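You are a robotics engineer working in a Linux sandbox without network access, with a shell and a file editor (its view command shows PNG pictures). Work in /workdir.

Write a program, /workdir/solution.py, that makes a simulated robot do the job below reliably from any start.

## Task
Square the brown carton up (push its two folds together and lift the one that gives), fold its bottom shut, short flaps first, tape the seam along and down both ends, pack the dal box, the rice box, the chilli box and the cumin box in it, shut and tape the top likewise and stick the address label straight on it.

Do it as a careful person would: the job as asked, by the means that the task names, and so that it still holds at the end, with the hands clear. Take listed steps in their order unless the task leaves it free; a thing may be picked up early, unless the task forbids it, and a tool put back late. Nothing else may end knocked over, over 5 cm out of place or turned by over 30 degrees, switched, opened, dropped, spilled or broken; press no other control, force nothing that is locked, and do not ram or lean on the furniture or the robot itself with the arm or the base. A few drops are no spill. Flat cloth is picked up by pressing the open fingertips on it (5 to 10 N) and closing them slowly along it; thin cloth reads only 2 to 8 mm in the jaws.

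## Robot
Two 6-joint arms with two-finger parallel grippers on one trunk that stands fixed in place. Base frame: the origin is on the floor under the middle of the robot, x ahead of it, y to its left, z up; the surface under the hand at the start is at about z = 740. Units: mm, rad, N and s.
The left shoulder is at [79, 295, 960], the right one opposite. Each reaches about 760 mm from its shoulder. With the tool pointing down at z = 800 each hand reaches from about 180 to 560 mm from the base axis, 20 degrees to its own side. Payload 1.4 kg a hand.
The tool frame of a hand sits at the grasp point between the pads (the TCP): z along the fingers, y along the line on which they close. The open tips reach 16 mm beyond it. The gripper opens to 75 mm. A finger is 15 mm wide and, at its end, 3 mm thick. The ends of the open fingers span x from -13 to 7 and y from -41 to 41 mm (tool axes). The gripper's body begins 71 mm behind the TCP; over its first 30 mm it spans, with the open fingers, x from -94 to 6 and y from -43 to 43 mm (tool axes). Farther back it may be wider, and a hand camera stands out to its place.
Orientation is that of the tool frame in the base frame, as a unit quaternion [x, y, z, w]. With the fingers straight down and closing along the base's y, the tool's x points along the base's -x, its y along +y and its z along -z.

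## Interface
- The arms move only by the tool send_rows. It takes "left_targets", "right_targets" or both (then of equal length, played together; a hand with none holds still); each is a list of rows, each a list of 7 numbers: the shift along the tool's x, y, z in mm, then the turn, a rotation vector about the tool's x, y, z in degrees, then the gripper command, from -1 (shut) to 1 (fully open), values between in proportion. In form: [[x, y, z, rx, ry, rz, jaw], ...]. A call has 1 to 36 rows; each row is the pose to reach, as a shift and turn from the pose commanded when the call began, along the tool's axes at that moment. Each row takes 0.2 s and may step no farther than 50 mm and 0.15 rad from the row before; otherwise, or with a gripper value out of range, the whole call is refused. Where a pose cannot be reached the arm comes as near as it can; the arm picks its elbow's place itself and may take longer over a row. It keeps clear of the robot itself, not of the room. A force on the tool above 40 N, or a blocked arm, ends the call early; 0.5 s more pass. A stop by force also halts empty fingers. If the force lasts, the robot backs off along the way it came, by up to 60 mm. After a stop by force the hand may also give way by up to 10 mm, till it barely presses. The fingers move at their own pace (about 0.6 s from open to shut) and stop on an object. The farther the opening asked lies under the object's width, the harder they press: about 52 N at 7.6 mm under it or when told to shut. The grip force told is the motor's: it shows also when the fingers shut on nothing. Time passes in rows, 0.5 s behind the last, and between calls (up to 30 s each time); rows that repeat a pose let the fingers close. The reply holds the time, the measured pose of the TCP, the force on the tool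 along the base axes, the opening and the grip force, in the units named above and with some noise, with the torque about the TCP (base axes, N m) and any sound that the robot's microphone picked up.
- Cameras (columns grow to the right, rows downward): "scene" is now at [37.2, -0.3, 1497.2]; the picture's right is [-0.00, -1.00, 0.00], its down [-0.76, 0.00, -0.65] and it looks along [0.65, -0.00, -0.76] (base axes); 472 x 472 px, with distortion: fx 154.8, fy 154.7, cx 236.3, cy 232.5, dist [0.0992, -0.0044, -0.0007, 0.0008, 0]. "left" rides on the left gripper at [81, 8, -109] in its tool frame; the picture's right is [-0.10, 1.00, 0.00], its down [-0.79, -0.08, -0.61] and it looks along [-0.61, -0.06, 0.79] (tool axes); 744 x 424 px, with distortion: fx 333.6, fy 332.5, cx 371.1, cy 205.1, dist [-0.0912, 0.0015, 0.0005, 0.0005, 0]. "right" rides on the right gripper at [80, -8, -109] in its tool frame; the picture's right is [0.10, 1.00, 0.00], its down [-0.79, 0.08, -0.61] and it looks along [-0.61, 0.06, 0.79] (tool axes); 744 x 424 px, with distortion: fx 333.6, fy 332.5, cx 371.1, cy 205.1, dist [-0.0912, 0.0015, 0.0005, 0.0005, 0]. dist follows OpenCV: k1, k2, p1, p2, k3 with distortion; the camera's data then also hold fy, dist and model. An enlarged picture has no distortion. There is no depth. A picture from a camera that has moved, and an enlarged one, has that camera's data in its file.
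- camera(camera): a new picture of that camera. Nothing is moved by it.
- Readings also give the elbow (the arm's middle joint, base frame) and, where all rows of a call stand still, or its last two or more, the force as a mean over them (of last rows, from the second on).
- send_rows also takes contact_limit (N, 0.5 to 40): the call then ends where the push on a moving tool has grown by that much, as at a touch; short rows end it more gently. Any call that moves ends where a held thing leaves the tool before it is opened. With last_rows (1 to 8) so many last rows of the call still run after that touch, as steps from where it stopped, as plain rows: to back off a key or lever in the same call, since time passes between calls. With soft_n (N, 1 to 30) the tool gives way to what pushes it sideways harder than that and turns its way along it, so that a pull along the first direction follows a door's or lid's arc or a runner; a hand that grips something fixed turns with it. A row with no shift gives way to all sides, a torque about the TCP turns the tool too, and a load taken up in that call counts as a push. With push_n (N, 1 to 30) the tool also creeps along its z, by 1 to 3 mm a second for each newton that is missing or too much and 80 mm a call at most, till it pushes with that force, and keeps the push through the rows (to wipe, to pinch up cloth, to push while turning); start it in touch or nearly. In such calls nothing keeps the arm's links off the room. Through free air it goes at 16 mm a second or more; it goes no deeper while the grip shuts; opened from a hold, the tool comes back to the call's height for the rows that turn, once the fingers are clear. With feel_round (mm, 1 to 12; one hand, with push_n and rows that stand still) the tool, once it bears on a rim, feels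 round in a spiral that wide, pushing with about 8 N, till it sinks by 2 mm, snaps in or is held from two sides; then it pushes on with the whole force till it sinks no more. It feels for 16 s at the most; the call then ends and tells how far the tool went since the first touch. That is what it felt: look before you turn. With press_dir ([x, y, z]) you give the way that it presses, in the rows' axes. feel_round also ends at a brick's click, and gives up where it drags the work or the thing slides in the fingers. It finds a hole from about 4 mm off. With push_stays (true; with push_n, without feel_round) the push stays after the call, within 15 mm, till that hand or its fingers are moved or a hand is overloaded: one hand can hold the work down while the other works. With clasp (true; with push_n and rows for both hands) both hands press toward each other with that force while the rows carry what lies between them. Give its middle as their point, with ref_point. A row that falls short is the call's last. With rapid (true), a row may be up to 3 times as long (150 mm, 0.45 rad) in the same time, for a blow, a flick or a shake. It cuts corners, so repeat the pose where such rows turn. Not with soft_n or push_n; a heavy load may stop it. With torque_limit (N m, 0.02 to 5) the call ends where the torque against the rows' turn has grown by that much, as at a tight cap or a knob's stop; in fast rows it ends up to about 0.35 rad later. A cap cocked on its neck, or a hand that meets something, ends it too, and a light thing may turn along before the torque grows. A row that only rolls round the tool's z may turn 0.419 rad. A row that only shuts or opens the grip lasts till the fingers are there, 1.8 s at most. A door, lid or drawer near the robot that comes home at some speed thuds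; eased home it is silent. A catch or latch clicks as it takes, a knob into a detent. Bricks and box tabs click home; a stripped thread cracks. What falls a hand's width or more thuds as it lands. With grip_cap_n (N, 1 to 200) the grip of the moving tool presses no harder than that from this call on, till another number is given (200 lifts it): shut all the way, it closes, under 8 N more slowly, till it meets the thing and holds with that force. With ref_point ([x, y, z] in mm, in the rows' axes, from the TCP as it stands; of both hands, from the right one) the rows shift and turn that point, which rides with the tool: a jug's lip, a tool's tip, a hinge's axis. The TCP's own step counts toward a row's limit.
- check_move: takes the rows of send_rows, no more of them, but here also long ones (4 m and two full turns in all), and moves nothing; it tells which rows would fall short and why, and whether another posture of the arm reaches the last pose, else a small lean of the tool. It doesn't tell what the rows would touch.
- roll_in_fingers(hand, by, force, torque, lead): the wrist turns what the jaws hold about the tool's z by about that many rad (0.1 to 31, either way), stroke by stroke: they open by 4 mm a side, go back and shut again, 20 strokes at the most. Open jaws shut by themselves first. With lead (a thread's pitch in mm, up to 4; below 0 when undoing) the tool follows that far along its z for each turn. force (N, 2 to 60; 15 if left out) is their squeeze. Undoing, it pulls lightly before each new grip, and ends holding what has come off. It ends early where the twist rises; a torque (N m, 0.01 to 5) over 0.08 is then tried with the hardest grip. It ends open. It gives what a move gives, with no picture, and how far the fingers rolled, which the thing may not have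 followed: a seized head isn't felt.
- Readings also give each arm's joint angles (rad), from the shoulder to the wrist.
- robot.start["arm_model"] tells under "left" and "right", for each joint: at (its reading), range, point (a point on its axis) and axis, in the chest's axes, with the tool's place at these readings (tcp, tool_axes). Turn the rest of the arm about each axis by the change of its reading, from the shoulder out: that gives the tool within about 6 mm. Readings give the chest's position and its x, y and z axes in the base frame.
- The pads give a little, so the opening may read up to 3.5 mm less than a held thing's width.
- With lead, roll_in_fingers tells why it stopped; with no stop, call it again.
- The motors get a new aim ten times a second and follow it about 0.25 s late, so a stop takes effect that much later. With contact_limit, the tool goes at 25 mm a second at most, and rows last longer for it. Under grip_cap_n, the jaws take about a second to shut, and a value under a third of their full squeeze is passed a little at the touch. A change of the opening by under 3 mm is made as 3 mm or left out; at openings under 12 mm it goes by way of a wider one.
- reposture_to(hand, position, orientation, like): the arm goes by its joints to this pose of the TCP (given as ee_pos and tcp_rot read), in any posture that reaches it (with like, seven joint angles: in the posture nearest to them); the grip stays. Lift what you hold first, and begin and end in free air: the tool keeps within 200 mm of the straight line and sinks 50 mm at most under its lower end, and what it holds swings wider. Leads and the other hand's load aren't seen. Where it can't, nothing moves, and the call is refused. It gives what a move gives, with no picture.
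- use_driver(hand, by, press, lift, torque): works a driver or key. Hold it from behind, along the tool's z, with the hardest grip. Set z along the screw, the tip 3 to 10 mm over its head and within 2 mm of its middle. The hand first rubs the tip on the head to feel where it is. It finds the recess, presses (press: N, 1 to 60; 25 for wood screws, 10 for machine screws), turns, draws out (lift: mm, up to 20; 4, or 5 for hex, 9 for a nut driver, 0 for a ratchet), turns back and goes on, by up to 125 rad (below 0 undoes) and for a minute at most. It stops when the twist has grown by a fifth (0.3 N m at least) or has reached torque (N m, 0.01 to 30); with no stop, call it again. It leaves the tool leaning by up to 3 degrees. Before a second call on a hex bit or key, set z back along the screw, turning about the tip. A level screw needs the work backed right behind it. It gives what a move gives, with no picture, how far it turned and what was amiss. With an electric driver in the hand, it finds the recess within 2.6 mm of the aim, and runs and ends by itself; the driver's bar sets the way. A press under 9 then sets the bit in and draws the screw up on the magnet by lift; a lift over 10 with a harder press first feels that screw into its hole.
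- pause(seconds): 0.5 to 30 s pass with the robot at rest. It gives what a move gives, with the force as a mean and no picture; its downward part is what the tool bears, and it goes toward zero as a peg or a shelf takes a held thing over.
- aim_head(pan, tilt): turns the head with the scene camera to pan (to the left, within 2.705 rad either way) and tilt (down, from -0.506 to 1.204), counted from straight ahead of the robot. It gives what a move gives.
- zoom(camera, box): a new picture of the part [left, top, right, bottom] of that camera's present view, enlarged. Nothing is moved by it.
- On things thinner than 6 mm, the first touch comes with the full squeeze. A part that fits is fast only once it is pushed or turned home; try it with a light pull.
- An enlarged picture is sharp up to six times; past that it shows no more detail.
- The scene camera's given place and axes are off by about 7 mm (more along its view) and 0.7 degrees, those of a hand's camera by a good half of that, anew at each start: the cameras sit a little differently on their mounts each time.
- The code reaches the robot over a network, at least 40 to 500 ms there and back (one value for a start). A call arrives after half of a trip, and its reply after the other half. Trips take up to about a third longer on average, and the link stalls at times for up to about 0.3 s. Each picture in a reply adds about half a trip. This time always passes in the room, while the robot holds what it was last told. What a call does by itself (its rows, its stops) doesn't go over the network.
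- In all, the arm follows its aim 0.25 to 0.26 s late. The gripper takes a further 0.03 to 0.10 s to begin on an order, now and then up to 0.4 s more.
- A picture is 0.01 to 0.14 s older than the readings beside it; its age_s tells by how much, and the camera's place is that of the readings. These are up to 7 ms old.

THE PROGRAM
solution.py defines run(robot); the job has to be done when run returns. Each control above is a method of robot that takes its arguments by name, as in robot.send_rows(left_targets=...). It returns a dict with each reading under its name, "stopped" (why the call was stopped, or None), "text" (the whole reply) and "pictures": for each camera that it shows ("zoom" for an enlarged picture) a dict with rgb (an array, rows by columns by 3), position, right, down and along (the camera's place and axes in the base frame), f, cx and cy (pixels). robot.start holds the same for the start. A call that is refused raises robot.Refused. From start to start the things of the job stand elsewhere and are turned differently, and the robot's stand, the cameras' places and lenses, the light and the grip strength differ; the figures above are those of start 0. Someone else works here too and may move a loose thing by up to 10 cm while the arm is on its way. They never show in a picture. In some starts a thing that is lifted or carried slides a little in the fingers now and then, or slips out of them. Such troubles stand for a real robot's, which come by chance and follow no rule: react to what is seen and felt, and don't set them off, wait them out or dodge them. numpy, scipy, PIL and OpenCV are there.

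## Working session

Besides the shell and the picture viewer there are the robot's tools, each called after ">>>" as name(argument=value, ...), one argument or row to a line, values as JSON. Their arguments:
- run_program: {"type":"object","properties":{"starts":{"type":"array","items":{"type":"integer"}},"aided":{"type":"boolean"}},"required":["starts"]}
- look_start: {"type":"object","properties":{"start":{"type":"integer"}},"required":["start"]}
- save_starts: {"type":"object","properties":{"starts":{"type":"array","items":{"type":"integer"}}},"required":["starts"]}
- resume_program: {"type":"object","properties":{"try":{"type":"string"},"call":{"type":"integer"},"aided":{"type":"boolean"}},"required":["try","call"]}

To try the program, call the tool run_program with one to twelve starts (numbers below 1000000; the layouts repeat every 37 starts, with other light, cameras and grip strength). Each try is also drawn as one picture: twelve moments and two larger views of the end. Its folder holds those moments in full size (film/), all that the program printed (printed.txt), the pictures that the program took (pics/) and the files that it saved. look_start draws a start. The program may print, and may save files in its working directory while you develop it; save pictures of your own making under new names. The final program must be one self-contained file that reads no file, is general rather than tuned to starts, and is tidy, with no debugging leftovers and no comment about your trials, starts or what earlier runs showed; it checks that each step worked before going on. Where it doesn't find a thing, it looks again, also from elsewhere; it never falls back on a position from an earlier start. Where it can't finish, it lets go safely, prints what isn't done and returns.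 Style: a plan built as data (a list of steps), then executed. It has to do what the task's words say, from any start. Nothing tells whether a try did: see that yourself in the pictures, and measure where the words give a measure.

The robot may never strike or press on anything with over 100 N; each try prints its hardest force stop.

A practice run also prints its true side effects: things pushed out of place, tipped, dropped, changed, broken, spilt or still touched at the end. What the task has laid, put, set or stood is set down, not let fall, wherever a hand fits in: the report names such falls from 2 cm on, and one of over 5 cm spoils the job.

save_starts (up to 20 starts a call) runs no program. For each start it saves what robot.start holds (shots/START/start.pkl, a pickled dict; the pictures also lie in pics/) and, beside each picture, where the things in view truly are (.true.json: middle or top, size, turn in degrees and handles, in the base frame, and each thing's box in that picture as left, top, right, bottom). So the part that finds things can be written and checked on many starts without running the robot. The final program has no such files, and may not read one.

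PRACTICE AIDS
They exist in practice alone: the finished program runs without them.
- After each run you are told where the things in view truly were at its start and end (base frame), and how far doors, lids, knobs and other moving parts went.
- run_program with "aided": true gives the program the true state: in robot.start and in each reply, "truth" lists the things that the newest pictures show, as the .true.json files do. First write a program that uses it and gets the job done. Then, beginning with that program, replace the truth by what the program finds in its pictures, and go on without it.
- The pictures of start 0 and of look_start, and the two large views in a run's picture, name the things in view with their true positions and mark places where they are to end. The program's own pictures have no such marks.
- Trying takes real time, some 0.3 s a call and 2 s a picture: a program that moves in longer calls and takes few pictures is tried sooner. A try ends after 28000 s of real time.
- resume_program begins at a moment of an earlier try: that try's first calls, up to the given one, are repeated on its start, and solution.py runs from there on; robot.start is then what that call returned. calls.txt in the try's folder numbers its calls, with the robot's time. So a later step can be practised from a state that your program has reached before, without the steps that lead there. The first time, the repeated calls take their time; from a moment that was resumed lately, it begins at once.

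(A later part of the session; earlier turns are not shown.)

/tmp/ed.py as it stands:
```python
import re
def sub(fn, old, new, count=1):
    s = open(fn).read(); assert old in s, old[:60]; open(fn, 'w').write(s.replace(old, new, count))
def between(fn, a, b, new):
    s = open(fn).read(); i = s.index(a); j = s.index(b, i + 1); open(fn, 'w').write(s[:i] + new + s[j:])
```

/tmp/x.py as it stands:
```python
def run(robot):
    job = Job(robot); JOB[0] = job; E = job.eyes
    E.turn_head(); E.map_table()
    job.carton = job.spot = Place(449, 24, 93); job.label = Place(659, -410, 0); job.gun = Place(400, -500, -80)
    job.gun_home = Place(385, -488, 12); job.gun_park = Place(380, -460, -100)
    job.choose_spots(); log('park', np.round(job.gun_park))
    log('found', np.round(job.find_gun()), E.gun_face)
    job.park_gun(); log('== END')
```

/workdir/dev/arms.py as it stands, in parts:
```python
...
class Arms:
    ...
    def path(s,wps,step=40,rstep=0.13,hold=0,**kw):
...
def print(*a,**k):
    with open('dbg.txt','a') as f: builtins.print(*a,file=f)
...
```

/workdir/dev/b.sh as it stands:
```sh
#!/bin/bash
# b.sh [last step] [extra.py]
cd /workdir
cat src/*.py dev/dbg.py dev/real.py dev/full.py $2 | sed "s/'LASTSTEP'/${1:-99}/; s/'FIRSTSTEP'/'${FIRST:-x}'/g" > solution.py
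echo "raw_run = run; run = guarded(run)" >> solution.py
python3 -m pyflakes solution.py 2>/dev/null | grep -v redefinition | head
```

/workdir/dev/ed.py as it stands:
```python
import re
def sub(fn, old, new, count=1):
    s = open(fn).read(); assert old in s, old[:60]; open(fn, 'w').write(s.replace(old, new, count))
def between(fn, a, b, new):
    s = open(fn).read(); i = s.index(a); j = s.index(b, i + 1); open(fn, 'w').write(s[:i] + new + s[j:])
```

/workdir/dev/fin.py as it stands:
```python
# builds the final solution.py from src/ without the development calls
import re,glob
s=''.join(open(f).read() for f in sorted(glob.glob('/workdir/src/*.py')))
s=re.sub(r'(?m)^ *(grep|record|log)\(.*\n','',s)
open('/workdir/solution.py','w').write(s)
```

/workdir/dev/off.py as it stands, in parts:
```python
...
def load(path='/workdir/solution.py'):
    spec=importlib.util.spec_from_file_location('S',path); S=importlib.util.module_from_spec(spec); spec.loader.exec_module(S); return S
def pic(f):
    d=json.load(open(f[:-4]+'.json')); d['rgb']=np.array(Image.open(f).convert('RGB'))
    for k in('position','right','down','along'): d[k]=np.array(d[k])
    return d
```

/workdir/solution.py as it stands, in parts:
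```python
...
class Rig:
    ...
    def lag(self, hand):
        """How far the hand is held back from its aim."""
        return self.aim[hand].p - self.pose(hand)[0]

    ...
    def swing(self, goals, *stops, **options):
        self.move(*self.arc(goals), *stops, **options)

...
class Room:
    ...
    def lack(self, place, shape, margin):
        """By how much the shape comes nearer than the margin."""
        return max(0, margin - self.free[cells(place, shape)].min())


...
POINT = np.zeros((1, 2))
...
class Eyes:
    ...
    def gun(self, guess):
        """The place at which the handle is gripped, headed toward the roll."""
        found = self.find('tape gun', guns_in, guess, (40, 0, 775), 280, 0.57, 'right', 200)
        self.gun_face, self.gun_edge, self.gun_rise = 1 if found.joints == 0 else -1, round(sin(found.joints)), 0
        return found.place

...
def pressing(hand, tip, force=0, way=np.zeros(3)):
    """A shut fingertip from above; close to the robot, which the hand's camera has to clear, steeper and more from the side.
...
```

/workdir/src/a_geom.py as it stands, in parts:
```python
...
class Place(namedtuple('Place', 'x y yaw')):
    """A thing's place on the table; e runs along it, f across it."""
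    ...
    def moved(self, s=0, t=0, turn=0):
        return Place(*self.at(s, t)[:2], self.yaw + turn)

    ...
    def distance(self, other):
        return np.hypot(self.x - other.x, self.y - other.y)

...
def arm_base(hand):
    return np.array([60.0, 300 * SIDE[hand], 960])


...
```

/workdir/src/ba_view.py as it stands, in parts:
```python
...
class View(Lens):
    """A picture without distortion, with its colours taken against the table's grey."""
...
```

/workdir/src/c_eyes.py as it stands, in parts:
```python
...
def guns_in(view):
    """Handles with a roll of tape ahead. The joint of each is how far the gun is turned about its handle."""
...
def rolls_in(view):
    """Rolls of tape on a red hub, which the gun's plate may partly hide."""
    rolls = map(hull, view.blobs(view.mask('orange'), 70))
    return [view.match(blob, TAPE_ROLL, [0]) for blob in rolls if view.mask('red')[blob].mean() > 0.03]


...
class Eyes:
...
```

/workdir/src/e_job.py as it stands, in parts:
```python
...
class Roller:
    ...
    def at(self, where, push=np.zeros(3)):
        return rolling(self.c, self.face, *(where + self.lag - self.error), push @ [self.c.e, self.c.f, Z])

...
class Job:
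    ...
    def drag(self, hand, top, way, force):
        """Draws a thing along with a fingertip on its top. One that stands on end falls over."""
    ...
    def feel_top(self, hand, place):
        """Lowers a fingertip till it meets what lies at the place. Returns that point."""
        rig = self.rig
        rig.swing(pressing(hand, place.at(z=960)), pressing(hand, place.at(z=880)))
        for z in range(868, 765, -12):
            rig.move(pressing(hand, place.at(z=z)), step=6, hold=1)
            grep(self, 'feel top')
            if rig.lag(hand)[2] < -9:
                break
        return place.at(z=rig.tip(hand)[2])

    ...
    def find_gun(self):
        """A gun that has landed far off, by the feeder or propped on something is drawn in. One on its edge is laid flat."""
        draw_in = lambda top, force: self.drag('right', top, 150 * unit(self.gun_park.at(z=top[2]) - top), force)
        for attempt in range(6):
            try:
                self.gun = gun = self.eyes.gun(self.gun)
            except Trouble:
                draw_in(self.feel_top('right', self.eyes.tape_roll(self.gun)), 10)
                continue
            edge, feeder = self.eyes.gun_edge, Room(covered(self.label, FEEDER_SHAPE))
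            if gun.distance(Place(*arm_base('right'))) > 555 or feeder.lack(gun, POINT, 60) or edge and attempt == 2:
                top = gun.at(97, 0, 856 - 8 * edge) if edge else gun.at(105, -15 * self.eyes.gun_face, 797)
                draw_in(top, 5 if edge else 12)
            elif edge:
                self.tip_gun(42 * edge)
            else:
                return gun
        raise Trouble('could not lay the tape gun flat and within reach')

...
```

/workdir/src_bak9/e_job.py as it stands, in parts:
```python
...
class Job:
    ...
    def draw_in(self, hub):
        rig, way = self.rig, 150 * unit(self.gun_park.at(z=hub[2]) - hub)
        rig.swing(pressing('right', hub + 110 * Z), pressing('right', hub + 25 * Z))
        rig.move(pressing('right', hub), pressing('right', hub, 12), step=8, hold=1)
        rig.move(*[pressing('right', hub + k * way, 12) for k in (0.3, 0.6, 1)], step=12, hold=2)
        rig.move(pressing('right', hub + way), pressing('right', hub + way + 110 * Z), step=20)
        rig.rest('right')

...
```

View /workdir/v/a.png

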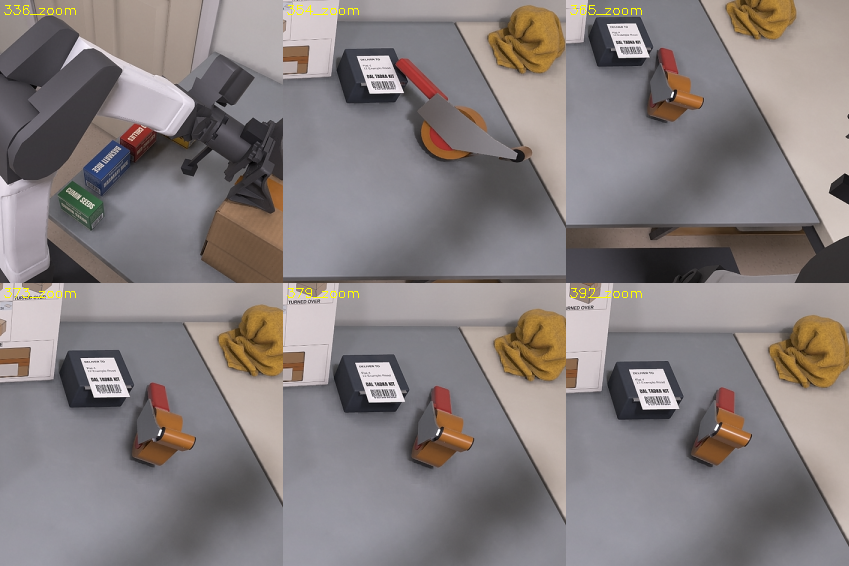

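```bash
cd /workdir && sed -n 50,73p src/bc_models.py; sed -n 36,66p src/c_eyes.py; sed -n 100,200p src/c_eyes.py; cat dev/off.py; grep -n "def match" -A32 src/ba_view.py
```

```text
def handle(top, spread, length):
    return Model(lambda place, z, long: [block(place, (-long / 2, long / 2), (-10, 10), (z - 32, z))], [(top, spread), length])


def drum(s, t, radius):
    return np.array([(s + radius * cos(a), t + radius * sin(a), z) for a in range(0, 360, 20) for z in (-24, 24)])


def whole_gun(roll, pitch, hidden):
    """Roll of tape, handle, roller and, if it hides them, the plate. The gun is turned about its handle, which slopes by the pitch."""
    plate = [[(s, t, -28) for s, t in ((24, 14), (24, -41), (124, -41), (200, 30), (194, 40))]] * hidden
    local = [np.array(part) @ (rot(Y, -pitch) @ rot(X, roll)).T
             for part in (drum(102, -27, 53), list(product((-95, 35), (-10, 10), (-16, 16))), drum(196, 33, 12), *plate)]
    rise = TABLE + 3 * abs(cos(roll)) - np.vstack(local)[:, 2].min()
    return Model(lambda place: [place.points(part + rise * Z) for part in local], [], hiding=len(plate))


GUN = [(lie[0], whole_gun(*lie)) for lie in ((180, 3, True), (90, 20, False), (90, 20, True), (-90, 7, False), (-90, 7, True))]
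TAPE_ROLL = Model(lambda place: [place.points(drum(0, 0, 53) + 780 * Z)], [])
HANDLE_TOP, LABEL_TOP = 785, 815
HANDLE_LENGTH = {1: (125, 2), -1: (95, 5)}  # as it shows with the hub up (face 1) and with the plate up
HANDLE_GRIP = {1: 95, -1: 88}  # from its free end
        yield m._replace(score=m.score - 0.03 * (size != sizes[0]), joints=Box(name, *size))


def handles_in(view, model):
    return [view.match(blob, model, ANY_YAW) for blob in view.blobs(view.mask('red'), 4)]


def guns_in(view):
    """Handles with a roll of tape ahead. The joint of each is how far the gun is turned about its handle."""
    for blob in view.blobs(view.mask('red'), 4):
        m = best(view.match(blob, handle(HANDLE_TOP, 1, length), ANY_YAW) for length in ((115, 15), (65, 10)))
        for end in (m.place.moved(turn=turn).moved(-m.joints[1] / 2) for turn in (0, 180) if m.score > 0.45):
            if share(view, 'orange', end, (140, 260), (-80, 80), 780).mean() < 0.07:
                continue
            if share(view, 'red', end, (182, 212), (-42, -12), 797).mean() > 0.6:
                yield m._replace(place=end.moved(HANDLE_GRIP[1]), joints=0)
                continue
            whole = view.draw([block(end, (-20, 320), (-90, 90), (TABLE, 840))]) & (view.mask('orange') | view.mask('red'))
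            wholes = ndimage.binary_closing(whole, iterations=2), sum(view.blobs(whole, 16), whole)
            fit = best(view.match(blob, model, [end.yaw], end.moved(95))._replace(joints=roll) for blob in wholes for roll, model in GUN)
            yield fit._replace(place=fit.place.moved(HANDLE_GRIP[-1] - HANDLE_GRIP[1])) if fit.joints == 180 else fit


def rolls_in(view):
    """Rolls of tape on a red hub, which the gun's plate may partly hide."""
    rolls = map(hull, view.blobs(view.mask('orange'), 70))
    return [view.match(blob, TAPE_ROLL, [0]) for blob in rolls if view.mask('red')[blob].mean() > 0.03]


def labels_in(view, top):
    return [view.match(hull(blob), cuboid((114, 76, 1), top, 1), ANY_YAW) for blob in view.blobs(view.mask('white'), 7)]
        reach = half * lens.f * (1 + 0.8 * (ray @ ray)) / np.linalg.norm(point - lens.position)
        box = [int(edge) for edge in (*np.maximum(middle - reach, 0), *np.minimum(middle + reach, size))]
        return View(self.rig.call('zoom', camera='scene', box=box)['pictures']['zoom'], self.fix, self.grey)

    def searches(self, z, hand):
        """Sets of views of the whole table: straight ahead, with the head turned, and from a hand above it."""
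        over_table = lambda: [self.zoom(np.array([500, y, z]), 340) for y in (-430, 0, 430)]
        yield over_table()
        for pan in (0.7, -0.7):
            self.turn_head(pan)
            views = over_table()
            self.turn_head()
            yield views
        views = []
        for x, y in ((330, 520), (420, 300), (420, 80)) if hand else ():
            self.rig.swing({hand: eased(hand, np.array([x, y * SIDE[hand], 1090]), tool(-Z, -X))}, hold=2)
            views.append(self.view(hand))
        if hand:
            self.rig.rest(hand)
        yield views

    def find(self, what, finder, guess, middle, half, least, hand=None, beyond=25):
        """Looks where the thing was, and then everywhere. A thing found elsewhere gets a closer look."""
        on_table = lambda view: best(m for m in finder(view) if m.score > least and not self.edges.lack(m.place, POINT, -beyond))
        closer = lambda place: on_table(self.zoom(place.at(*middle), half))
        found = closer(guess) if guess else NO_MATCH
        if found.score and found.place.distance(guess) < 60:
            return found
        if not found.score:
            found = next(filter(lambda m: m.score, (best(map(on_table, views)) for views in self.searches(middle[2], hand))), None)
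        if found is None:
            raise Trouble('cannot find the ' + what)
        return next(m for m in (closer(found.place), found) if m.score)

    def map_table(self):
        view = View(self.wide, self.fix)
        top, fixed, grey = table_map(view)
        self.edges, self.fixed, self.grey = Room(~top), Room(fixed), view.grey + grey

    def calibrate(self):
        """Finds how the scene camera sits on the head: the flat carton has to lie in one place however the head is turned."""
        self.turn_head()
        self.map_table()
        for attempt in range(3):
            c, views = self.carton(None, 'lying').place, []
            for pan, tilt in ((1.1, 1.2), (0, 0.55), (-1.1, 1.2), (0, 0.95)):
                self.turn_head(pan, tilt)
                views.append(self.zoom(c.at(-85, 0, TABLE), 290))
            fix, agreement = camera_seat(views, c)
            log('   agreement', round(agreement, 2))
            if agreement > 0.3:
                self.fix = fix
                return self.map_table()
        raise Trouble('the views of the carton do not agree')

    def carton(self, guess, shape):
        middle, half = ((-65, 0, 780), 320) if shape == 'lying' else ((0, 0, 860), 260)
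        return self.find('carton', lambda view: [carton_in(view, shape, guess)], guess, middle, half, 0.8)

    def follow(self, guess, shape):
        """The place of the carton while the hands are at it. They hide much of it, but it can't have gone far."""
        found = carton_in(self.zoom(guess.at(z=860), 260), shape, guess, 0.001)
        return found.place if found.score > 0.68 else guess

    def box(self, name, guess):
        """The place of the box, and its size as it lies."""
        found = self.find(name + ' box', lambda view: box_in(view, name, 1, name in self.fallen), guess, (0, 0, 775), 170, 0.7, 'left')
        return found.place, found.joints

    def box_below(self, name, guess):
        """The same as the left hand sees it from just above, or no place."""
        matches = box_in(self.view('left'), name, 4, name in self.fallen)
        found = best(m for m in matches if m.score > 0.55 and m.place.distance(guess) < 130)
        return turned_to(found, guess.yaw).place, found.joints

    def packed(self, name, c):
        """Looks into the carton with the left hand."""
        length, width, height = BOXES[name]
        self.rig.swing(peering(c.at(*SLOTS[name][:2], 1085)), hold=2)
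        seen = share(self.view('left'), BOX_COLOURS[name], c, (-END, END), (-HALF, HALF), TABLE + height + 8).mean()
        return seen * 4 * END * HALF > length * width / 10

    def gun(self, guess):
        """The place at which the handle is gripped, headed toward the roll."""
        found = self.find('tape gun', guns_in, guess, (40, 0, 775), 280, 0.57, 'right', 200)
        self.gun_face, self.gun_edge, self.gun_rise = 1 if found.joints == 0 else -1, round(sin(found.joints)), 0
        return found.place

    def tape_roll(self, guess):
        return self.find('tape gun', rolls_in, guess, (40, 0, 775), 280, 0.3, 'right', 100).place

    def gun_below(self, guess, spread):
        """The gun as the right hand sees it from above, or None. Its handle may rest on something."""
        model = handle(HANDLE_TOP + self.gun_rise, spread, HANDLE_LENGTH[self.gun_face])
        found = best(m for m in handles_in(self.view('right'), model) if m.score > 0.7 and m.place.distance(guess) < 160)
        if found.score:
            rise = found.joints[0] - HANDLE_TOP
            self.gun_rise = rise * (rise > 20)
            return turned_to(found, guess.yaw).place.moved(HANDLE_GRIP[self.gun_face] - found.joints[1] / 2)

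    def label(self, guess):
# offline helpers on the final build
import json,sys,importlib.util,numpy as np,cv2
from PIL import Image
def load(path='/workdir/solution.py'):
    spec=importlib.util.spec_from_file_location('S',path); S=importlib.util.module_from_spec(spec); spec.loader.exec_module(S); return S
def pic(f):
    d=json.load(open(f[:-4]+'.json')); d['rgb']=np.array(Image.open(f).convert('RGB'))
    for k in('position','right','down','along'): d[k]=np.array(d[k])
    return d
114:    def match(self, blob, model, yaws, guess=None):
115-        """Fits the model's place and joints to the blob's rim. The score is how much the two overlap."""
116-        outline, (usual, spread) = self.outline(blob), np.reshape(model.joints, (-1, 2)).T
117-        parts = lambda x: model.parts(Place(*x[:3]), *x[3:])
118-        miss = lambda x, tolerance: np.r_[robust(self.outside(outline, parts(x)) + 0.5, tolerance), (x[3:] - usual) / spread]
119-        middle = parts([0, 0, 0, *usual])[0].mean(0)
120-        seen = self.ground(np.argwhere(blob).mean(0)[::-1], middle[2])
121-        starts = [[*Place(*seen[:2], yaw).moved(-middle[0], middle[1]), *usual] for yaw in yaws]
122-        if len(outline) < 20 or not 0.3 < blob.sum() / (1 + self.draw(parts(starts[0])).sum()) < 3:
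123-            return NO_MATCH
124-        reach, starts = np.sqrt(blob.sum()) / 25, starts + ([[*guess, *usual]] if guess else [])
125-        x = min((least_squares(miss, x, args=(reach,), max_nfev=25) for x in starts), key=lambda fit: fit.cost).x
126-        for tolerance in (max(1.5, reach / 3), 1.5):
127-            x = least_squares(miss, x, args=(tolerance,), max_nfev=25).x
128-        drawn, plain = (self.draw(parts(x)[first:], model.hiding) for first in (0, model.faint))
129-        score = np.mean([(drawn & blob).sum() / (wanted & ~self.dark | blob).sum() for wanted in (drawn, plain)])
130-        return Match(score, Place(*x[:3]), x[3:], model, outline)
131-
132-
133-def robust(miss, tolerance):
134-    """Residuals of which those far over the tolerance count for little."""
135-    return np.sign(miss) * np.sqrt(np.log1p((miss / tolerance) ** 2))
```

View /workdir/runs/132_start155/pics/392_zoom.png

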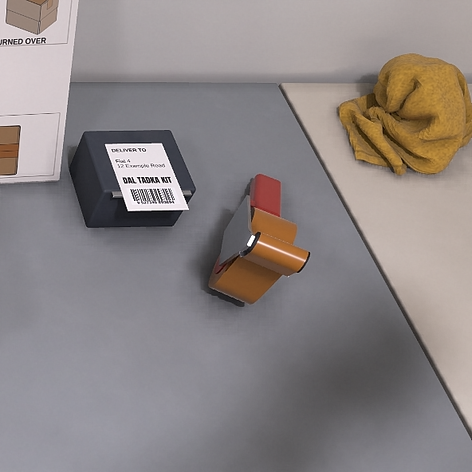

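```bash
cd /workdir && python3 dev/fin.py && cat > /tmp/t.py <<'E'
import sys; sys.path.insert(0,'dev')
from off import *
S=load()
import inspect
for n in (354,365,373,392):
    v=S.View(pic(f'runs/132_start155/pics/{n}_zoom.png'), np.zeros(6)) if False else None
print(inspect.getsource(S.View.__init__))
print(inspect.getsource(S.Eyes.__init__))
E
python3 /tmp/t.py; cat runs/132_start155/calls.txt | sed -n 340,400p | cut -c1-150
```

```text
    def __init__(self, picture, fix=np.zeros(6), grey=None):
        super().__init__(picture, fix)
        self.picture, rgb = picture, np.ascontiguousarray(picture['rgb'])
        if 'dist' in picture:
            matrix = np.array([[self.f, 0, picture['cx']], [0, self.f, picture['cy']], [0, 0, 1]])
            rgb = cv2.undistort(rgb, matrix, np.array(picture['dist'], float))
        colour = tint(cv2.GaussianBlur(rgb, (0, 0), 0.8))
        self.grey = self.usual(colour) if grey is None else grey
        self.colour = colour - self.grey
        self.light, self.saturation = self.colour[..., 0], np.hypot(self.colour[..., 1], self.colour[..., 2])
        self.dark = (self.light < -0.75) & (self.saturation < 0.25)

    def __init__(self, rig):
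        self.rig = rig
        self.fix, self.grey, self.wide, self.edges, self.fixed = np.zeros(6), None, None, None, None
        self.gun_face, self.gun_edge, self.gun_rise = 1, 0, 0
        self.fallen = set()

340 800.9 s send_rows
341 804.5 s send_rows
342 806.8 s send_rows
343 808.5 s send_rows
344 808.6 s zoom
345 812.9 s send_rows
346 815.6 s send_rows
347 819.3 s send_rows
348 821.6 s send_rows
349 823.2 s send_rows
350 823.4 s camera
```

```bash
cd /workdir && cat > /tmp/t.py <<'E'
import sys; sys.path.insert(0,'dev')
from off import *
S=load()
for n in (354,365,367,373,392):
    v=S.View(pic(f'runs/132_start155/pics/{n}_zoom.png'))
    print(n)
    for m in S.guns_in(v): print('  gun',round(m.score,2),np.round(m.place),m.joints)
    for m in S.rolls_in(v): print('  roll',round(m.score,2),np.round(m.place) if m.score else None)
E
python3 /tmp/t.py; cat runs/132_start155/calls.txt | tail -52 | tr '\n' ';'; grep -n "def pressing" -A10 src/d_poses.py; grep -n "def eased" -A22 src/*.py; grep -n "def on_gun" -A22 src/d_poses.py
```

```text
354
  roll 0.37 [ 536. -529.   11.]
365
  gun 0.8 [ 613. -496.  160.] 90
367
  gun 0.64 [ 614. -495.  161.] 90
373
  gun 0.74 [ 623. -519.  156.] 90
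392
  gun 0.81 [ 650. -561.  149.] 90
299 708.6 s camera;300 712.0 s send_rows;301 712.1 s camera;302 715.3 s send_rows;303 715.4 s camera;304 718.0 s send_rows;305 718.1 s camera;306 723.3 s send_rows;307 724.1 s zoom;308 724.5 s zoom;309 727.2 s send_rows;310 728.4 s send_rows;311 729.7 s send_rows;312 731.0 s send_rows;313 732.2 s send_rows;314 734.1 s send_rows;315 737.6 s send_rows;316 741.3 s send_rows;317 743.8 s send_rows;318 745.9 s send_rows;319 746.0 s zoom;320 747.6 s zoom;321 752.2 s send_rows;322 754.9 s send_rows;323 758.5 s send_rows;324 760.8 s send_rows;325 762.9 s send_rows;326 763.0 s zoom;327 767.5 s send_rows;328 770.2 s send_rows;329 773.9 s send_rows;330 776.2 s send_rows;331 778.2 s send_rows;332 778.4 s zoom;333 782.8 s send_rows;334 785.5 s send_rows;335 789.2 s send_rows;336 791.5 s send_rows;337 793.6 s send_rows;338 793.7 s zoom;339 798.2 s send_rows;340 800.9 s send_rows;341 804.5 s send_rows;342 806.8 s send_rows;343 808.5 s send_rows;344 808.6 s zoom;345 812.9 s send_rows;346 815.6 s send_rows;347 819.3 s send_rows;348 821.6 s send_rows;349 823.2 s send_rows;350 823.4 s camera;228:def pressing(hand, tip, force=0, way=np.zeros(3)):
229-    """A shut fingertip from above; close to the robot, which the hand's camera has to clear, steeper and more from the side.
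230-
231-    If it drags a thing along a way, friction is allowed for, or else the slanted finger would dig in."""
232-    arm = bearing(tip - arm_base(hand))
233-    turns = [eased(hand, tip, tool(heading(arm + aside * np.sign(arm), 55 + aside / 3)), FINGERTIP).R for aside in range(0, 76, 3)]
234-    R = max(turns, key=lambda R: min(220, (tip + R @ (CAMERA[hand] - FINGERTIP))[0]))
235-    return {hand: touch(hand, tip, R, force * (0.45 * way / max(np.linalg.norm(way), 50) - Z), 0)}
src/d_poses.py:10:def eased(hand, p, R, point=(0, 0, 0), room=0):
src/d_poses.py-11-    """Goal with the point of the tool at p, tilted outward as far as the wrist needs, also to draw back by room."""
src/d_poses.py-12-    across = heading(bearing(p - arm_base(hand)) - 90)
src/d_poses.py-13-    goals = [Goal(p - tilted @ point, tilted) for tilted in (rot(across, a) @ R for a in range(0, 70, 3))]
src/d_poses.py-14-    return next((g for g in goals if all(solve(hand, g.p - d * g.R[:, 2], g.R)[1] > 3 for d in {0, room})), goals[0])
src/d_poses.py-15-
src/d_poses.py-16-
src/d_poses.py-17-def handiest(hand, tip, turns, enough):
src/d_poses.py-18-    """The first of the turns that leaves the joints enough margin with the fingertips at tip, or else the best one."""
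src/d_poses.py-19-    tried = []
src/d_poses.py-20-    for R in turns:
src/d_poses.py-21-        tried.append((solve(hand, tip - R @ FINGERTIP, R)[1], R))
src/d_poses.py-22-        if tried[-1][0] > enough:
src/d_poses.py-23-            break
src/d_poses.py-24-    return max(tried, key=lambda way: way[0])[1]
src/d_poses.py-25-
src/d_poses.py-26-
src/d_poses.py-27-def margin(goals):
src/d_poses.py-28-    return min(solve(h, g.p, g.R)[1] for h, g in goals.items())
src/d_poses.py-29-
src/d_poses.py-30-
src/d_poses.py-31-def on_gun(place, taping, lift=0, held=False, gap=None, lean=0):
src/d_poses.py-32-    """The right hand on the handle of the lying gun; for taping its camera faces the roller."""
31:def on_gun(place, taping, lift=0, held=False, gap=None, lean=0):
32-    """The right hand on the handle of the lying gun; for taping its camera faces the roller."""
33-    p, R, _ = eased('right', place.at(0 if taping else -25, 0, 763 + lift), tool(-Z, place.e if taping else -place.e))
34-    return {'right': loaded('right', p, rot(place.e, lean) @ R, [(held * GUN_WEIGHT * Z, place.at(GUN_MIDDLE[0], 0, p[2]))], gap)}
35-
36-
37-def rolling(c, face, s, t, z, force=(0, 0, 0)):
38-    """The gun with its roller at (s, t, z) of the carton: upright, or level if it lay with its plate up (face -1)."""
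39-    R = tool(c.f, heading(c.yaw, 87 if face > 0 else 34) * [-face, -face, 1])
40-    at = c.at(s, t, z)
41-    p = at - R @ ROLLER[face]
42-    return {'right': loaded('right', p, R, [(GUN_WEIGHT * Z, p + R @ GUN_MIDDLE), (np.array(force), at)])}
43-
44-
45-def holding(c, z, down, back=0, s=55, t=0, away=0):
46-    """The left fingers flat on both long flaps."""
47-    R = tool(heading(c.yaw + 189, 20))
48-    tip = c.at(s, t, z + 2)
49-    return {'left': loaded('left', tip - R @ [7, 0, 16], R, [(away * c.f - down * Z - back * c.e, tip)], 70)}
50-
51-
52-def squeezing(c, line, z, force=0, out=0, twist=0, drag=0):
53-    """Both fingertips on opposite walls, on the line through the middle with that bearing. Twist and drag are further forces."""
```

```bash
cd /workdir && sed -n 1,100p src/a_geom.py | grep -n "class Place" -A48; cat > /tmp/e.py <<'E'
exec(open('dev/ed.py').read())
sub('src/e_job.py',"""        rig.swing(pressing(hand, place.at(z=960)), pressing(hand, place.at(z=880)))
        for z in range(868, 765, -12):""","""        rig.swing(pressing(hand, place.at(z=960)), pressing(hand, place.at(z=880)), hold=2)
        free = rig.lag(hand)[2]
        for z in range(868, 765, -12):""")
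sub('src/e_job.py',"            if rig.lag(hand)[2] < -9:\n                break\n        return place.at","            if rig.lag(hand)[2] < free - 6:\n                break\n        return place.at")
sub('src/e_job.py',"""            if gun.distance(Place(*arm_base('right'))) > 555 or feeder.lack(gun, POINT, 60) or edge and attempt == 2:
                top = gun.at(97, 0, 856 - 8 * edge) if edge else gun.at(105, -15 * self.eyes.gun_face, 797)
                draw_in(top, 5 if edge else 12)
""","""            awkward = gun.distance(shoulder) > 555 or feeder.lack(gun, POINT, 60) or edge and attempt == 2
            if awkward and edge > 0 and gun.moved(50).distance(shoulder) < gun.distance(shoulder):
                cost = lambda place: 3 * (feeder.lack(place, POINT, 90) + self.eyes.edges.lack(place, POINT, 60)) + place.distance(shoulder)
                side = min((1, -1), key=lambda side: cost(gun.moved(90, 70 * side)))
                self.drag('right', gun.at(97, -80 * side, 820), 150 * side * gun.f, 0)
            elif awkward:
                draw_in(gun.at(97, 0, 856 - 8 * edge) if edge else gun.at(105, -15 * self.eyes.gun_face, 797), 5 if edge else 12)
""")
sub('src/e_job.py',"""        for attempt in range(6):
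            try:
                self.gun = gun""","""        shoulder = Place(*arm_base('right'))
        for attempt in range(7):
            try:
                self.gun = gun""")
sub('src/e_job.py','''is drawn in. One on its edge is laid flat."""
        draw_in''','''is drawn in.

        One on its edge is laid flat: by its handle, or from the side if its raised nose is in the way."""
        draw_in''')
E
python3 /tmp/e.py && dev/b.sh 99 /tmp/x.py && python3 -c "import ast;ast.parse(open('solution.py').read())"
```

```text
57:class Place(namedtuple('Place', 'x y yaw')):
58-    """A thing's place on the table; e runs along it, f across it."""
59-
60-    @property
61-    def e(self):
62-        return heading(self.yaw)
63-
64-    @property
65-    def f(self):
66-        return heading(self.yaw - 90)
67-
68-    def at(self, s=0, t=0, z=0):
69-        return np.array([self.x, self.y, z]) + s * self.e + t * self.f
70-
71-    def points(self, local):
72-        return self.at() + np.asarray(local, float) @ [self.e, self.f, Z]
73-
74-    def moved(self, s=0, t=0, turn=0):
75-        return Place(*self.at(s, t)[:2], self.yaw + turn)
76-
77-    def toward(self, other, part):
78-        return Place(*(np.array(self) + part * (np.array(other) - np.array(self))))
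79-
80-    def distance(self, other):
81-        return np.hypot(self.x - other.x, self.y - other.y)
82-
83-    def local(self, points):
84-        d = np.asarray(points, float)[..., :2] - self[:2]
85-        return np.stack([d @ self.e[:2], d @ self.f[:2]], -1)
86-
87-
88-# ---------------------------------------------------------------- the arms' model
89-
90-LOW = np.degrees([-2.583, -1.535, 0.035, -1.535, 0.035, -2.059])
91-HIGH = np.degrees([3.019, 2.059, 3.054, 1.535, 3.106, 2.059])
92-UPPER, FORE, KINK, LINK = 264.0, 252.25, 13.76, 73.9
93-WRIST_TO_TCP = np.array([44.0, 0, 166.5])
94-FINGERTIP, HAND_BACK = np.array([-3.0, 0, 16]), np.array([-85.0, 0, -85])
95-CAMERA = {h: np.array([80.5, 8 * s, -109]) for h, s in SIDE.items()}
96-STIFFNESS = np.array([80, 80, 80, 10, 10, 10]) * 1000.0  # N mm per rad
97-
98-
99-def arm_base(hand):
100-    return np.array([60.0, 300 * SIDE[hand], 960])
```

>>> resume_program(
  try="131_start155",
  call=279,
)

```text
start 155: the program ran to its end; ended at 828 s after 81 calls; force stops 0; side effects: kit carton back bottom is still touched; kit carton front bottom is still touched; picture: runs/133_start155/film.png
truly, at the start (base frame, mm): brown carton middle [455.0, 3.0, 742.0], turned -85.0 degrees; dal box middle [325.0, 212.0, 773.0], turned 136.0 degrees; brown carton inside top [411.0, -1.0, 828.0], turned -85.0 degrees; rice box middle [560.0, 304.0, 773.0], turned 102.0 degrees; chilli box middle [635.0, 34.0, 770.0], turned -93.0 degrees; cumin box middle [468.0, 210.0, 770.0], turned 0.0 degrees; address label middle [659.0, -410.0, 815.0], turned -89.0 degrees; brown carton back bottom flap middle [378.0, -175.0, 752.0], turned to 0.0 degrees (shut 90.0, open 0.0); brown carton front bottom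 flap middle [362.0, -6.0, 742.0], turned to 0.0 degrees (shut 90.0, open 0.0); brown carton back wall middle [471.0, -166.0, 752.0], turned to 178.0 degrees (shut 90.0, open 0.0); brown carton left bottom flap middle [362.0, 30.0, 749.0], turned to 0.0 degrees (shut 90.0, open 0.0); brown carton left wall middle [452.0, 38.0, 749.0], turned to 2.0 degrees (shut 90.0, open 0.0); brown carton back top flap middle [565.0, -157.0, 752.0], turned to 0.0 degrees (shut 90.0, open 0.0); brown carton front top flap middle [549.0, 12.0, 742.0], turned to 0.0 degrees (shut 90.0, open 0.0); brown carton left top flap middle [541.0, 47.0, 749.0], turned to 0.0 degrees (shut 90.0, open 0.0); red tape gun middle [436.0, -494.0, 769.0], turned 12.0 degrees
truly, at the end (base frame, mm): brown carton middle [535.0, 28.0, 876.0], turned 93.0 degrees; dal box middle [593.0, 377.0, 773.0], turned 92.0 degrees; brown carton inside top [449.0, 24.0, 921.0], turned 93.0 degrees; rice box middle [387.0, 420.0, 773.0], turned -178.0 degrees; chilli box middle [499.0, 421.0, 770.0], turned -178.0 degrees; cumin box middle [281.0, 398.0, 770.0], turned -88.0 degrees; address label middle [659.0, -410.0, 815.0], turned -89.0 degrees; brown carton right bottom flap middle [443.0, 105.0, 922.0], turned to 91.5 degrees (shut 90.0, open 0.0); brown carton back bottom flap middle [405.0, 27.0, 927.0], turned to 90.0 degrees (shut 90.0, open 0.0); brown carton right wall middle [442.0, 148.0, 876.0], turned to 87.9 degrees (shut 90.0, open 0.0); brown carton front bottom flap middle [492.0, 26.0, 927.0], turned to 90.1 degrees (shut 90.0, open 0.0); brown carton back wall middle [362.0, 25.0, 876.0], turned to 92.1 degrees (shut 90.0, open 0.0); brown carton left bottom flap middle [454.0, -52.0, 922.0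], turned to 91.1 degrees (shut 90.0, open 0.0); brown carton back top flap middle [362.0, 25.0, 783.0], turned to 0.4 degrees (shut 90.0, open 0.0); red tape gun middle [367.0, -575.0, 769.0], turned -118.0 degrees; leaflet middle [798.0, -113.0, 873.0], turned -86.0 degrees
truly, parts that move: brown carton back bottom flap turns from 90 (shut) to 0 (open) degrees: 0 at the start, 0 to 90.3 on the way, 90 at the end; brown carton front bottom flap turns from 90 (shut) to 0 (open) degrees: 0 at the start, 0 to 90.3 on the way, 90.1 at the end; brown carton back wall turns from 90 (shut) to 0 (open) degrees: 178 at the start, 92.1 to 178 on the way, 92.1 at the end; brown carton left bottom flap turns from 90 (shut) to 0 (open) degrees: 0 at the start, 0 to 91.2 on the way, 91.1 at the end; brown carton left wall turns from 90 (shut) to 0 (open) degrees: 2 at the start, 2 to 87.9 on the way, 87.9 at the end; brown carton back top flap turns from 90 (shut) to 0 (open) degrees: 0 at the start, 0 to 0.4 on the way, 0.4 at the end; brown carton front top flap turns from 90 (shut) to 0 (open) degrees: 0 at the start, 0 to 1 on the way, 0.9 at the end; brown carton left top flap turns from 90 (shut) to 0 (open) degrees: 0 at the start, 0 to 0 on the way, -0 at the end
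```

```bash
cd /workdir; cp -r src src_bak17; grep -n "def take_label" -B3 -A112 src/e_job.py; grep -n "def on_label" -A16 src/d_poses.py; cat src/z_run.py; cat dev/full.py; sed -n 1,101p src/b_rig.py
```

```text
898-
899-    # -- the label
900-
901:    def take_label(self, to):
902-        """Feels how high the label lies, takes it by its end, short of the feeder's bar, and brings it over its place.
903-
904-        Returns where the hand has to think that place is."""
905-        rig, top, aim = self.rig, FACE['top'], to
906-        self.label = label = self.eyes.label(self.label)
907-        rig.swing(on_label(label, -110, 890, 0))
908-        if not self.label_height:
909-            rig.move(on_label(label, -10, 860))
910-            rig.move(on_label(label, -10, LABEL_TOP + 5), on_label(label, -10, LABEL_TOP + 5, force=4), step=6, hold=2)
911-            grep(self, 'dispenser')
912-            self.label_height = z = np.clip(rig.tip('right')[2] - 7, LABEL_TOP - 20, LABEL_TOP + 25)
913-            rig.move(on_label(label, -10, z + 35), on_label(label, -90, z + 35), step=20)
914-        z = self.label_height
915-        rig.move(on_label(label, -90, z + 5, 44), step=20, hold=1)
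916-        for s in (-38, -45, -52, -59):
917-            rig.move(on_label(label, s, z), step=12, hold=2)
918-            with suppress(Trouble):
919-                rig.jaws('right', 0, hold=7, grip_cap_n=14)
920-            grep(self, 'pinched')
921-            if rig.gap('right') < 2.5:
922-                break
923-            rig.jaws('right', 44)
924-        else:
925-            raise Trouble('the fingers keep catching the label feeder')
926-        rig.jaws('right', 0, grip_cap_n=200)
927-        rig.move(on_label(label, s - 15, z + 18), on_label(label, s - 35, z + 78), step=8)
928-        rig.move(on_label(label, -80, top + 110))
929-        rig.swing(on_label(aim, -27, top + 105, dip=32))
930-        for attempt in range(4):
931-            rig.move(on_label(aim, -27, top + 105, dip=32), on_label(aim, -27, top + 40, dip=32), step=10, hold=2)
932-            seen = self.eyes.held_label(to)
933-            grep(self, 'label %s' % (seen and np.r_[to.local(seen.at()), seen.yaw - to.yaw].round(1)))
934-            if seen is None:
935-                return None
936-            aside, turn = to.local(seen.at())[1], seen.yaw - to.yaw
937-            if abs(aside) < 5 and abs(turn) < 2 or attempt == 3:
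938-                return aim
939-            rig.move(on_label(aim, -27, top + 105, dip=32), step=15)
940-            aim = aim.moved(0, -np.clip(aside, -25, 25), -np.clip(turn, -12, 12))
941-
942-    def stick_label(self):
943-        """Lays the label on the near flap, pins it with a fingertip while the fingers come off it, and presses it all over."""
944-        rig, top = self.rig, FACE['top']
945-        to = self.centre('top', top - 35).moved(t=-42)
946-        for attempt in range(3):
947-            try:
948-                aim = self.take_label(to)
949-                if aim:
950-                    break
951-            except Slipped:
952-                pass
953-            self.free_hand('right')
954-        else:
955-            raise Trouble('could not take the label')
956-        rig.move(on_label(aim, -27, top + 4, dip=32), step=8, hold=2)
957-        rig.swing(pressing('left', to.at(60, 0, top + 70)), pressing('left', to.at(25, 0, top + 15)))
958-        rig.move(pressing('left', to.at(25, 0, top), 5), step=8, hold=2)
959-        rig.jaws('right', 12)
960-        rig.move(on_label(aim, -70, top + 10, dip=32), step=8)
961-        rig.move(on_label(aim, -130, top + 90, dip=32))
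962-        rig.rest('right')
963-        for s in (40, 14, -14, -40):
964-            rig.move(*[pressing('left', to.at(s, t, top + z), force) for t in (-22, 22) for z, force in ((12, 0), (0, 6), (0, 6), (12, 0))], step=20)
965-        rig.move(pressing('left', to.at(60, 0, top + 70)))
966-        rig.rest('left')
967-        c = self.look('top')
968-        stuck = self.eyes.stuck_label(c)
969-        grep(self, 'stuck %s %s' % (stuck and c.local(stuck.at()).round(), stuck and round(stuck.yaw - c.yaw, 1)))
970-        if not stuck or abs(stuck.yaw - c.yaw) > 6:
971-            raise Trouble('the label does not lie straight on the top')
972-
973-
974-# ---------------------------------------------------------------- the plan
975-
976-def shut(side):
977-    return [('fold the short flaps of the ' + side, Job.fold_short, side),
978-            ('fold the long flaps of the ' + side, Job.fold_long, side),
979-            ('tape one end and half the seam of the ' + side, Job.tape, side, 0),
980-            ('turn the carton round', Job.turn_round, side),
981-            ('hold the flaps of the %s down' % side, Job.hold_down, side),
982-            ('tape the other end and half of the ' + side, Job.tape, side, 20),
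983-            ('see that the seam of the %s is taped all along' % side, Job.check_seam, side)]
984-
985-
986-PLAN = [('find the things', Job.survey),
987-        ('make room', Job.clear_boxes),
988-        ('square the carton up', Job.square_up),
989-        ('lay the tape gun ready', Job.park_gun),
990-        ('stand the carton bottom up', Job.stand_up),
991-        *shut('bottom'),
992-        ('turn the carton over', Job.flip),
993-        *[('pack the %s box' % name, Job.pack, name) for name in BOXES],
994-        *shut('top'),
995-        ('stick the label on', Job.stick_label),
996-        ('put the tape gun back', Job.return_gun)]
223:def on_label(place, s, z, gap=None, dip=20, force=0):
224-    """The right fingers above and below the label's end, their tips at s along it."""
225-    return {'right': touch('right', place.at(s, 0, z), tool(heading(place.yaw, dip), -place.f), -force * Z, gap)}
226-
227-
228-def pressing(hand, tip, force=0, way=np.zeros(3)):
229-    """A shut fingertip from above; close to the robot, which the hand's camera has to clear, steeper and more from the side.
230-
231-    If it drags a thing along a way, friction is allowed for, or else the slanted finger would dig in."""
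232-    arm = bearing(tip - arm_base(hand))
233-    turns = [eased(hand, tip, tool(heading(arm + aside * np.sign(arm), 55 + aside / 3)), FINGERTIP).R for aside in range(0, 76, 3)]
234-    R = max(turns, key=lambda R: min(220, (tip + R @ (CAMERA[hand] - FINGERTIP))[0]))
235-    return {hand: touch(hand, tip, R, force * (0.45 * way / max(np.linalg.norm(way), 50) - Z), 0)}


def work(job, step, arguments):
    """Does a step, and begins it again with free hands if it goes wrong. Tells whether it is done."""
    for attempt in range(3):
        try:
            if attempt:
                job.back_off()
            step(job, *arguments)
            return True
        except Exception as trouble:
            print('Trouble:', trouble)
    return False


def run(robot):
    job = Job(robot)
    for k, (what, step, *arguments) in enumerate(PLAN):
        if not work(job, step, arguments):
            work(job, Job.back_off, [])
            print('Not done:', '; '.join(left[0] for left in PLAN[k:]))
            return
    print('The carton is packed, taped and labelled.')
print = lambda *a: log('>>', *a, *([] if isinstance(a[-1], (Trouble, str)) else ['Traceback', traceback.format_exc()[-400:].replace(chr(10), ' ')]))
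def run(robot):
    job = Job(robot); restore(job); first = getattr(job, 'step', 0) + (0 if not hasattr(job, 'done') else job.done)
    if 'FIRSTSTEP'.isdigit(): first = int('FIRSTSTEP')
    for k, (what, step, *args) in list(enumerate(PLAN))[first:LAST if LAST > 0 else first - LAST]:
        job.step, job.done = k, 0
        log('==', k, what, 'call', NCALL[0], 't=%.0f' % job.rig.state['time'])
        if not work(job, step, args):
            work(job, Job.back_off, []); log('== GAVE UP'); return
        if k == 0: log('== spot', np.round(job.spot), 'flat', np.round(job.flat_spot), 'park', np.round(job.gun_park))
        job.done = 1; job.rig.pause(0.5); save_state(job.rig)
    log('== END', 't=%.0f' % job.rig.state['time'])
LAST = int('LASTSTEP')
# ---------------------------------------------------------------- moving

REST = {h: Goal(np.array([270.0, 560 * s, 1040]), tool(heading(50 * s, 50))) for h, s in SIDE.items()}


class Rig:
    """Both arms, moved through goals in the base frame."""

    def __init__(self, robot):
        self.robot = robot
        self.state = robot.start
        self.aim = {h: Goal(*self.pose(h), min(75, self.gap(h) + 0.5)) for h in HANDS}
        self.heard = ''

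    def pose(self, hand):
        return np.array(self.state[hand + '_ee_pos']), Rotation.from_quat(self.state[hand + '_tcp_rot']).as_matrix()

    def tip(self, hand):
        p, R = self.pose(hand)
        return p + R @ FINGERTIP

    def lag(self, hand):
        """How far the hand is held back from its aim."""
        return self.aim[hand].p - self.pose(hand)[0]

    def gap(self, hand):
        return self.state[hand + '_finger_gap']

    def call(self, name, **arguments):
        self.state = {**self.state, **getattr(self.robot, name)(**arguments)}
        self.heard += ''.join(line for line in self.state['text'].splitlines() if line.startswith('heard'))
        return self.state

    def pause(self, seconds):
        self.call('pause', seconds=seconds)

    def move(self, *stops, step=45, turn=8, hold=0, patience=3, **options):
        """Goes in straight lines through the stops, each a dict of goals by hand.

        A row that would meet the robot itself ends the call, so the rows after it are sent anew."""
        now = {h: self.aim[h] for h in HANDS if any(h in stop for stop in stops)}
        rows = []
        for stop in stops:
            stop = {h: stop.get(h, now[h]) for h in now}
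            stop = {h: g if g.gap is not None else g._replace(gap=now[h].gap) for h, g in stop.items()}
            spin = {h: Rotation.from_matrix(now[h].R.T @ stop[h].R).as_rotvec() for h in now}
            n = max(max(np.linalg.norm(stop[h].p - now[h].p) / step, np.degrees(np.linalg.norm(spin[h])) / turn) for h in now)
            n = max(1, int(np.ceil(n - 1e-6)))
            for k in np.arange(1, n + 1) / n:
                rows.append({h: Goal(now[h].p + k * (stop[h].p - now[h].p),
                                     now[h].R @ Rotation.from_rotvec(k * spin[h]).as_matrix(), stop[h].gap) for h in now})
            now = stop
        rows += rows[-1:] * hold
        while rows:
            done = self.send(rows[:36], options)
            rows = rows[done:]
            if rows and done < 36:
                return self.move(*rows, patience=patience - 1, **options) if patience else None

    def send(self, rows, options):
        """Returns how many of the rows were run."""
        targets = {}
        for h in rows[0]:
            p, R, _ = self.aim[h]
            targets[h + '_targets'] = [[*map(float, R.T @ (row[h].p - p)),
                                        *map(float, Rotation.from_matrix(R.T @ row[h].R).as_rotvec(degrees=True)),
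                                        float(np.clip(row[h].gap / 37.5 - 1, -1, 1))] for row in rows]
        reply = self.call('send_rows', **targets, **options)
        barred = re.search(r'\(row (\d+): the arm would meet', reply['text'])
        done = int(barred.group(1)) if barred else len(rows)
        self.aim.update(rows[done - 1])
        for h in HANDS:
            fell_short = re.search(r'%s hand out of reach[^(]*\b%d \(' % (h, done), reply['text'])
            if reply['stopped'] or fell_short or h in rows[0] and 'now the measured' in reply['text']:
                self.aim[h] = Goal(*self.pose(h), self.aim[h].gap)
        if reply['stopped']:
            raise (Slipped if 'left the tool' in reply['stopped'] else Trouble)('a move ended early: ' + reply['stopped'])
        return done

    def arc(self, goals):
        """Stops that lead to the goals by turning the joints evenly."""
        ends = {h: (solve(h, *self.aim[h][:2])[0], solve(h, *g[:2])[0]) for h, g in goals.items()}
        n = 1 + int(max(np.abs(b - a).max() for a, b in ends.values()) / 7)
        return [{h: Goal(*chain(h, a + (b - a) * k / n)[:2], goals[h].gap) for h, (a, b) in ends.items()}
                for k in range(1, n + 1)]

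    def swing(self, goals, *stops, **options):
        self.move(*self.arc(goals), *stops, **options)

    def jaws(self, hand, gap, hold=3, **options):
        self.move({hand: self.aim[hand]._replace(gap=gap)}, hold=hold, **options)

    def rest(self, *hands):
        """Takes the hands out of the way. There, in free air, a lost aim shows and is set right."""
        self.swing({h: REST[h] for h in hands or HANDS}, hold=1)
        for h in hands or HANDS:
            (p, R), wanted = self.pose(h), Rotation.from_matrix(REST[h].R)
            if np.linalg.norm(p - REST[h].p) > 6 or np.degrees((wanted.inv() * Rotation.from_matrix(R)).magnitude()) > 2.5:
                self.call('reposture_to', hand=h, position=list(REST[h].p), orientation=list(wanted.as_quat()))
```

```bash
cd /workdir && tail -42 runs/131_start148/dbg.txt 2>/dev/null | cut -c1-200; tail -12 runs/131_start148/printed.txt | cut -c1-250; sed -n 200,243p src/c_eyes.py; ls /tmp/*.py dev
```

```text
Trouble: could not take the dal box
Trouble: a move ended early: stopped in row 2 (right hand): the force on the tool passed its limit at 40 N (the readings are from after the stop); the commanded pose is now the measured one
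Trouble: cannot find the label
Trouble: cannot find the label
Not done: stick the label on; put the tape gun back
    def label(self, guess):
        found = self.find('label', lambda view: labels_in(view, LABEL_TOP), guess, (0, 0, LABEL_TOP), 150, 0.8, 'right')
        return turned_to(found, bearing(found.place.at() - arm_base('right'))).place

    def bare_seam(self, c, side):
        """The positions along the seam that no tape covers."""
        cover = share(self.zoom(c.at(z=FACE[side]), 170), 'orange', c, (-110, 111), (-45, 46), FACE[side])
        return np.arange(-110, 111, 2)[cover < 0.33]

    def seam_in_front(self, c):
        """Whether the carton has fallen on its side, with its tape toward the robot."""
        view = self.zoom(c.at(z=860), 260)
        wall = c.points(np.array([[(s, -HALF, z) for s in range(-90, 91, 3)] for z in range(760, 900, 2)]))
        return view.sample(view.mask('orange'), wall).mean() > 0.12

    def taped_end(self, c, side):
        """How far the tape reaches down the right end without a break, as the right hand sees it."""
        z = FACE[side] - 10
        self.rig.swing(facing_end(c, z, 70), facing_end(c, z), hold=2)
        view = self.view('right')
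        record(self.rig, 'end', (tuple(c), side))
        self.rig.move(facing_end(c, z, 70))
        self.rig.rest('right')
        wall = c.points(np.array([[(-END, t, z + dz) for t in range(-60, 61, 2)] for dz in range(40, -130, -2)]))
        taped = view.sample(view.mask('orange'), wall).sum(1) > 12
        log('   end', 2 * max((len(list(rows)) for covered, rows in groupby(taped) if covered), default=0))
        return 2 * max((len(list(rows)) for covered, rows in groupby(taped) if covered), default=0)

    def held_label(self, place):
        """Where the label will come to lie, to judge by its free edge, which rests on the carton. None if there is none."""
        view = self.zoom(place.at(z=FACE['top']), 150)
        record(self.rig, 'held label', tuple(place))
        grid = np.stack(np.meshgrid(np.arange(-20, 115), np.arange(-75, 76), [FACE['top'] + 1], indexing='ij'), -1)[:, :, 0]
        white = cv2.morphologyEx(np.uint8(view.sample(view.mask('white'), place.points(grid)) > 0.5), cv2.MORPH_OPEN, np.ones((2, 2)))
        points = grid[white > 0][:, :2]
        if len(points) > 800:
            near, far = (points[np.argmax(points @ [1, way])] for way in (-0.5, 0.5))
            edge = np.array([points[points[:, 1] == t].max(0) for t in np.arange(near[1] + 5, far[1] - 4) if t in points[:, 1]])
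            if len(edge) > 40:
                return place.moved(*(near + far) / 2, np.degrees(np.arctan(np.polyfit(edge[:, 1], edge[:, 0], 1)[0]))).moved(-57)

    def stuck_label(self, c):
        view = self.zoom(c.at(z=FACE['top']), 190)
        return turned_to(best(m for m in labels_in(view, FACE['top'] + 2) if m.score > 0.7 and m.place.distance(c) < 80), c.yaw).place
/tmp/a.py
/tmp/b.py
/tmp/c.py
/tmp/d_poses.py
/tmp/e.py
/tmp/e1.py
/tmp/e2.py
/tmp/e3.py
/tmp/e4.py
/tmp/e5.py
/tmp/e6.py
/tmp/ed.py
/tmp/g.py
/tmp/l.py
/tmp/p.py
/tmp/st.py
/tmp/t.py
/tmp/t1.py
/tmp/t2.py
/tmp/t3.py
/tmp/t4.py
/tmp/t5.py
/tmp/t6.py
/tmp/t7.py
/tmp/t8.py
/tmp/x.py

dev:
arms.py
at.sh
b.sh
boxpath.py
cal.py
ceil.py
clear.py
dbg.py
dry.py
dry2.py
e1.py
e10.py
e11.py
e12.py
e13.py
e14.py
e15.py
e16.py
e17.py
e18.py
e19.py
e2.py
e20.py
e21.py
e22.py
e23.py
e3.py
e4.py
e5.py
e6.py
e7.py
e8.py
e9.py
ed.py
ends.py
f.sh
fin.py
fitk.py
full.py
g.sh
kin.py
lab.py
last.py
last.sh
lg.sh
lib0.py
lk.py
mk.sh
mont.py
off.py
pz.py
reach.py
real.py
s1.py
s2.py
s2.sh
s3.py
show.sh
spots.py
st.py
st.sh
sum.py
sv.py
t1.py
t2.py
t3.py
tapes.py
top.py
tr.sh
truth.py
vw.py
x1.py
x2.py
x3.py
x4.py
x5.py
x_lab.py
```

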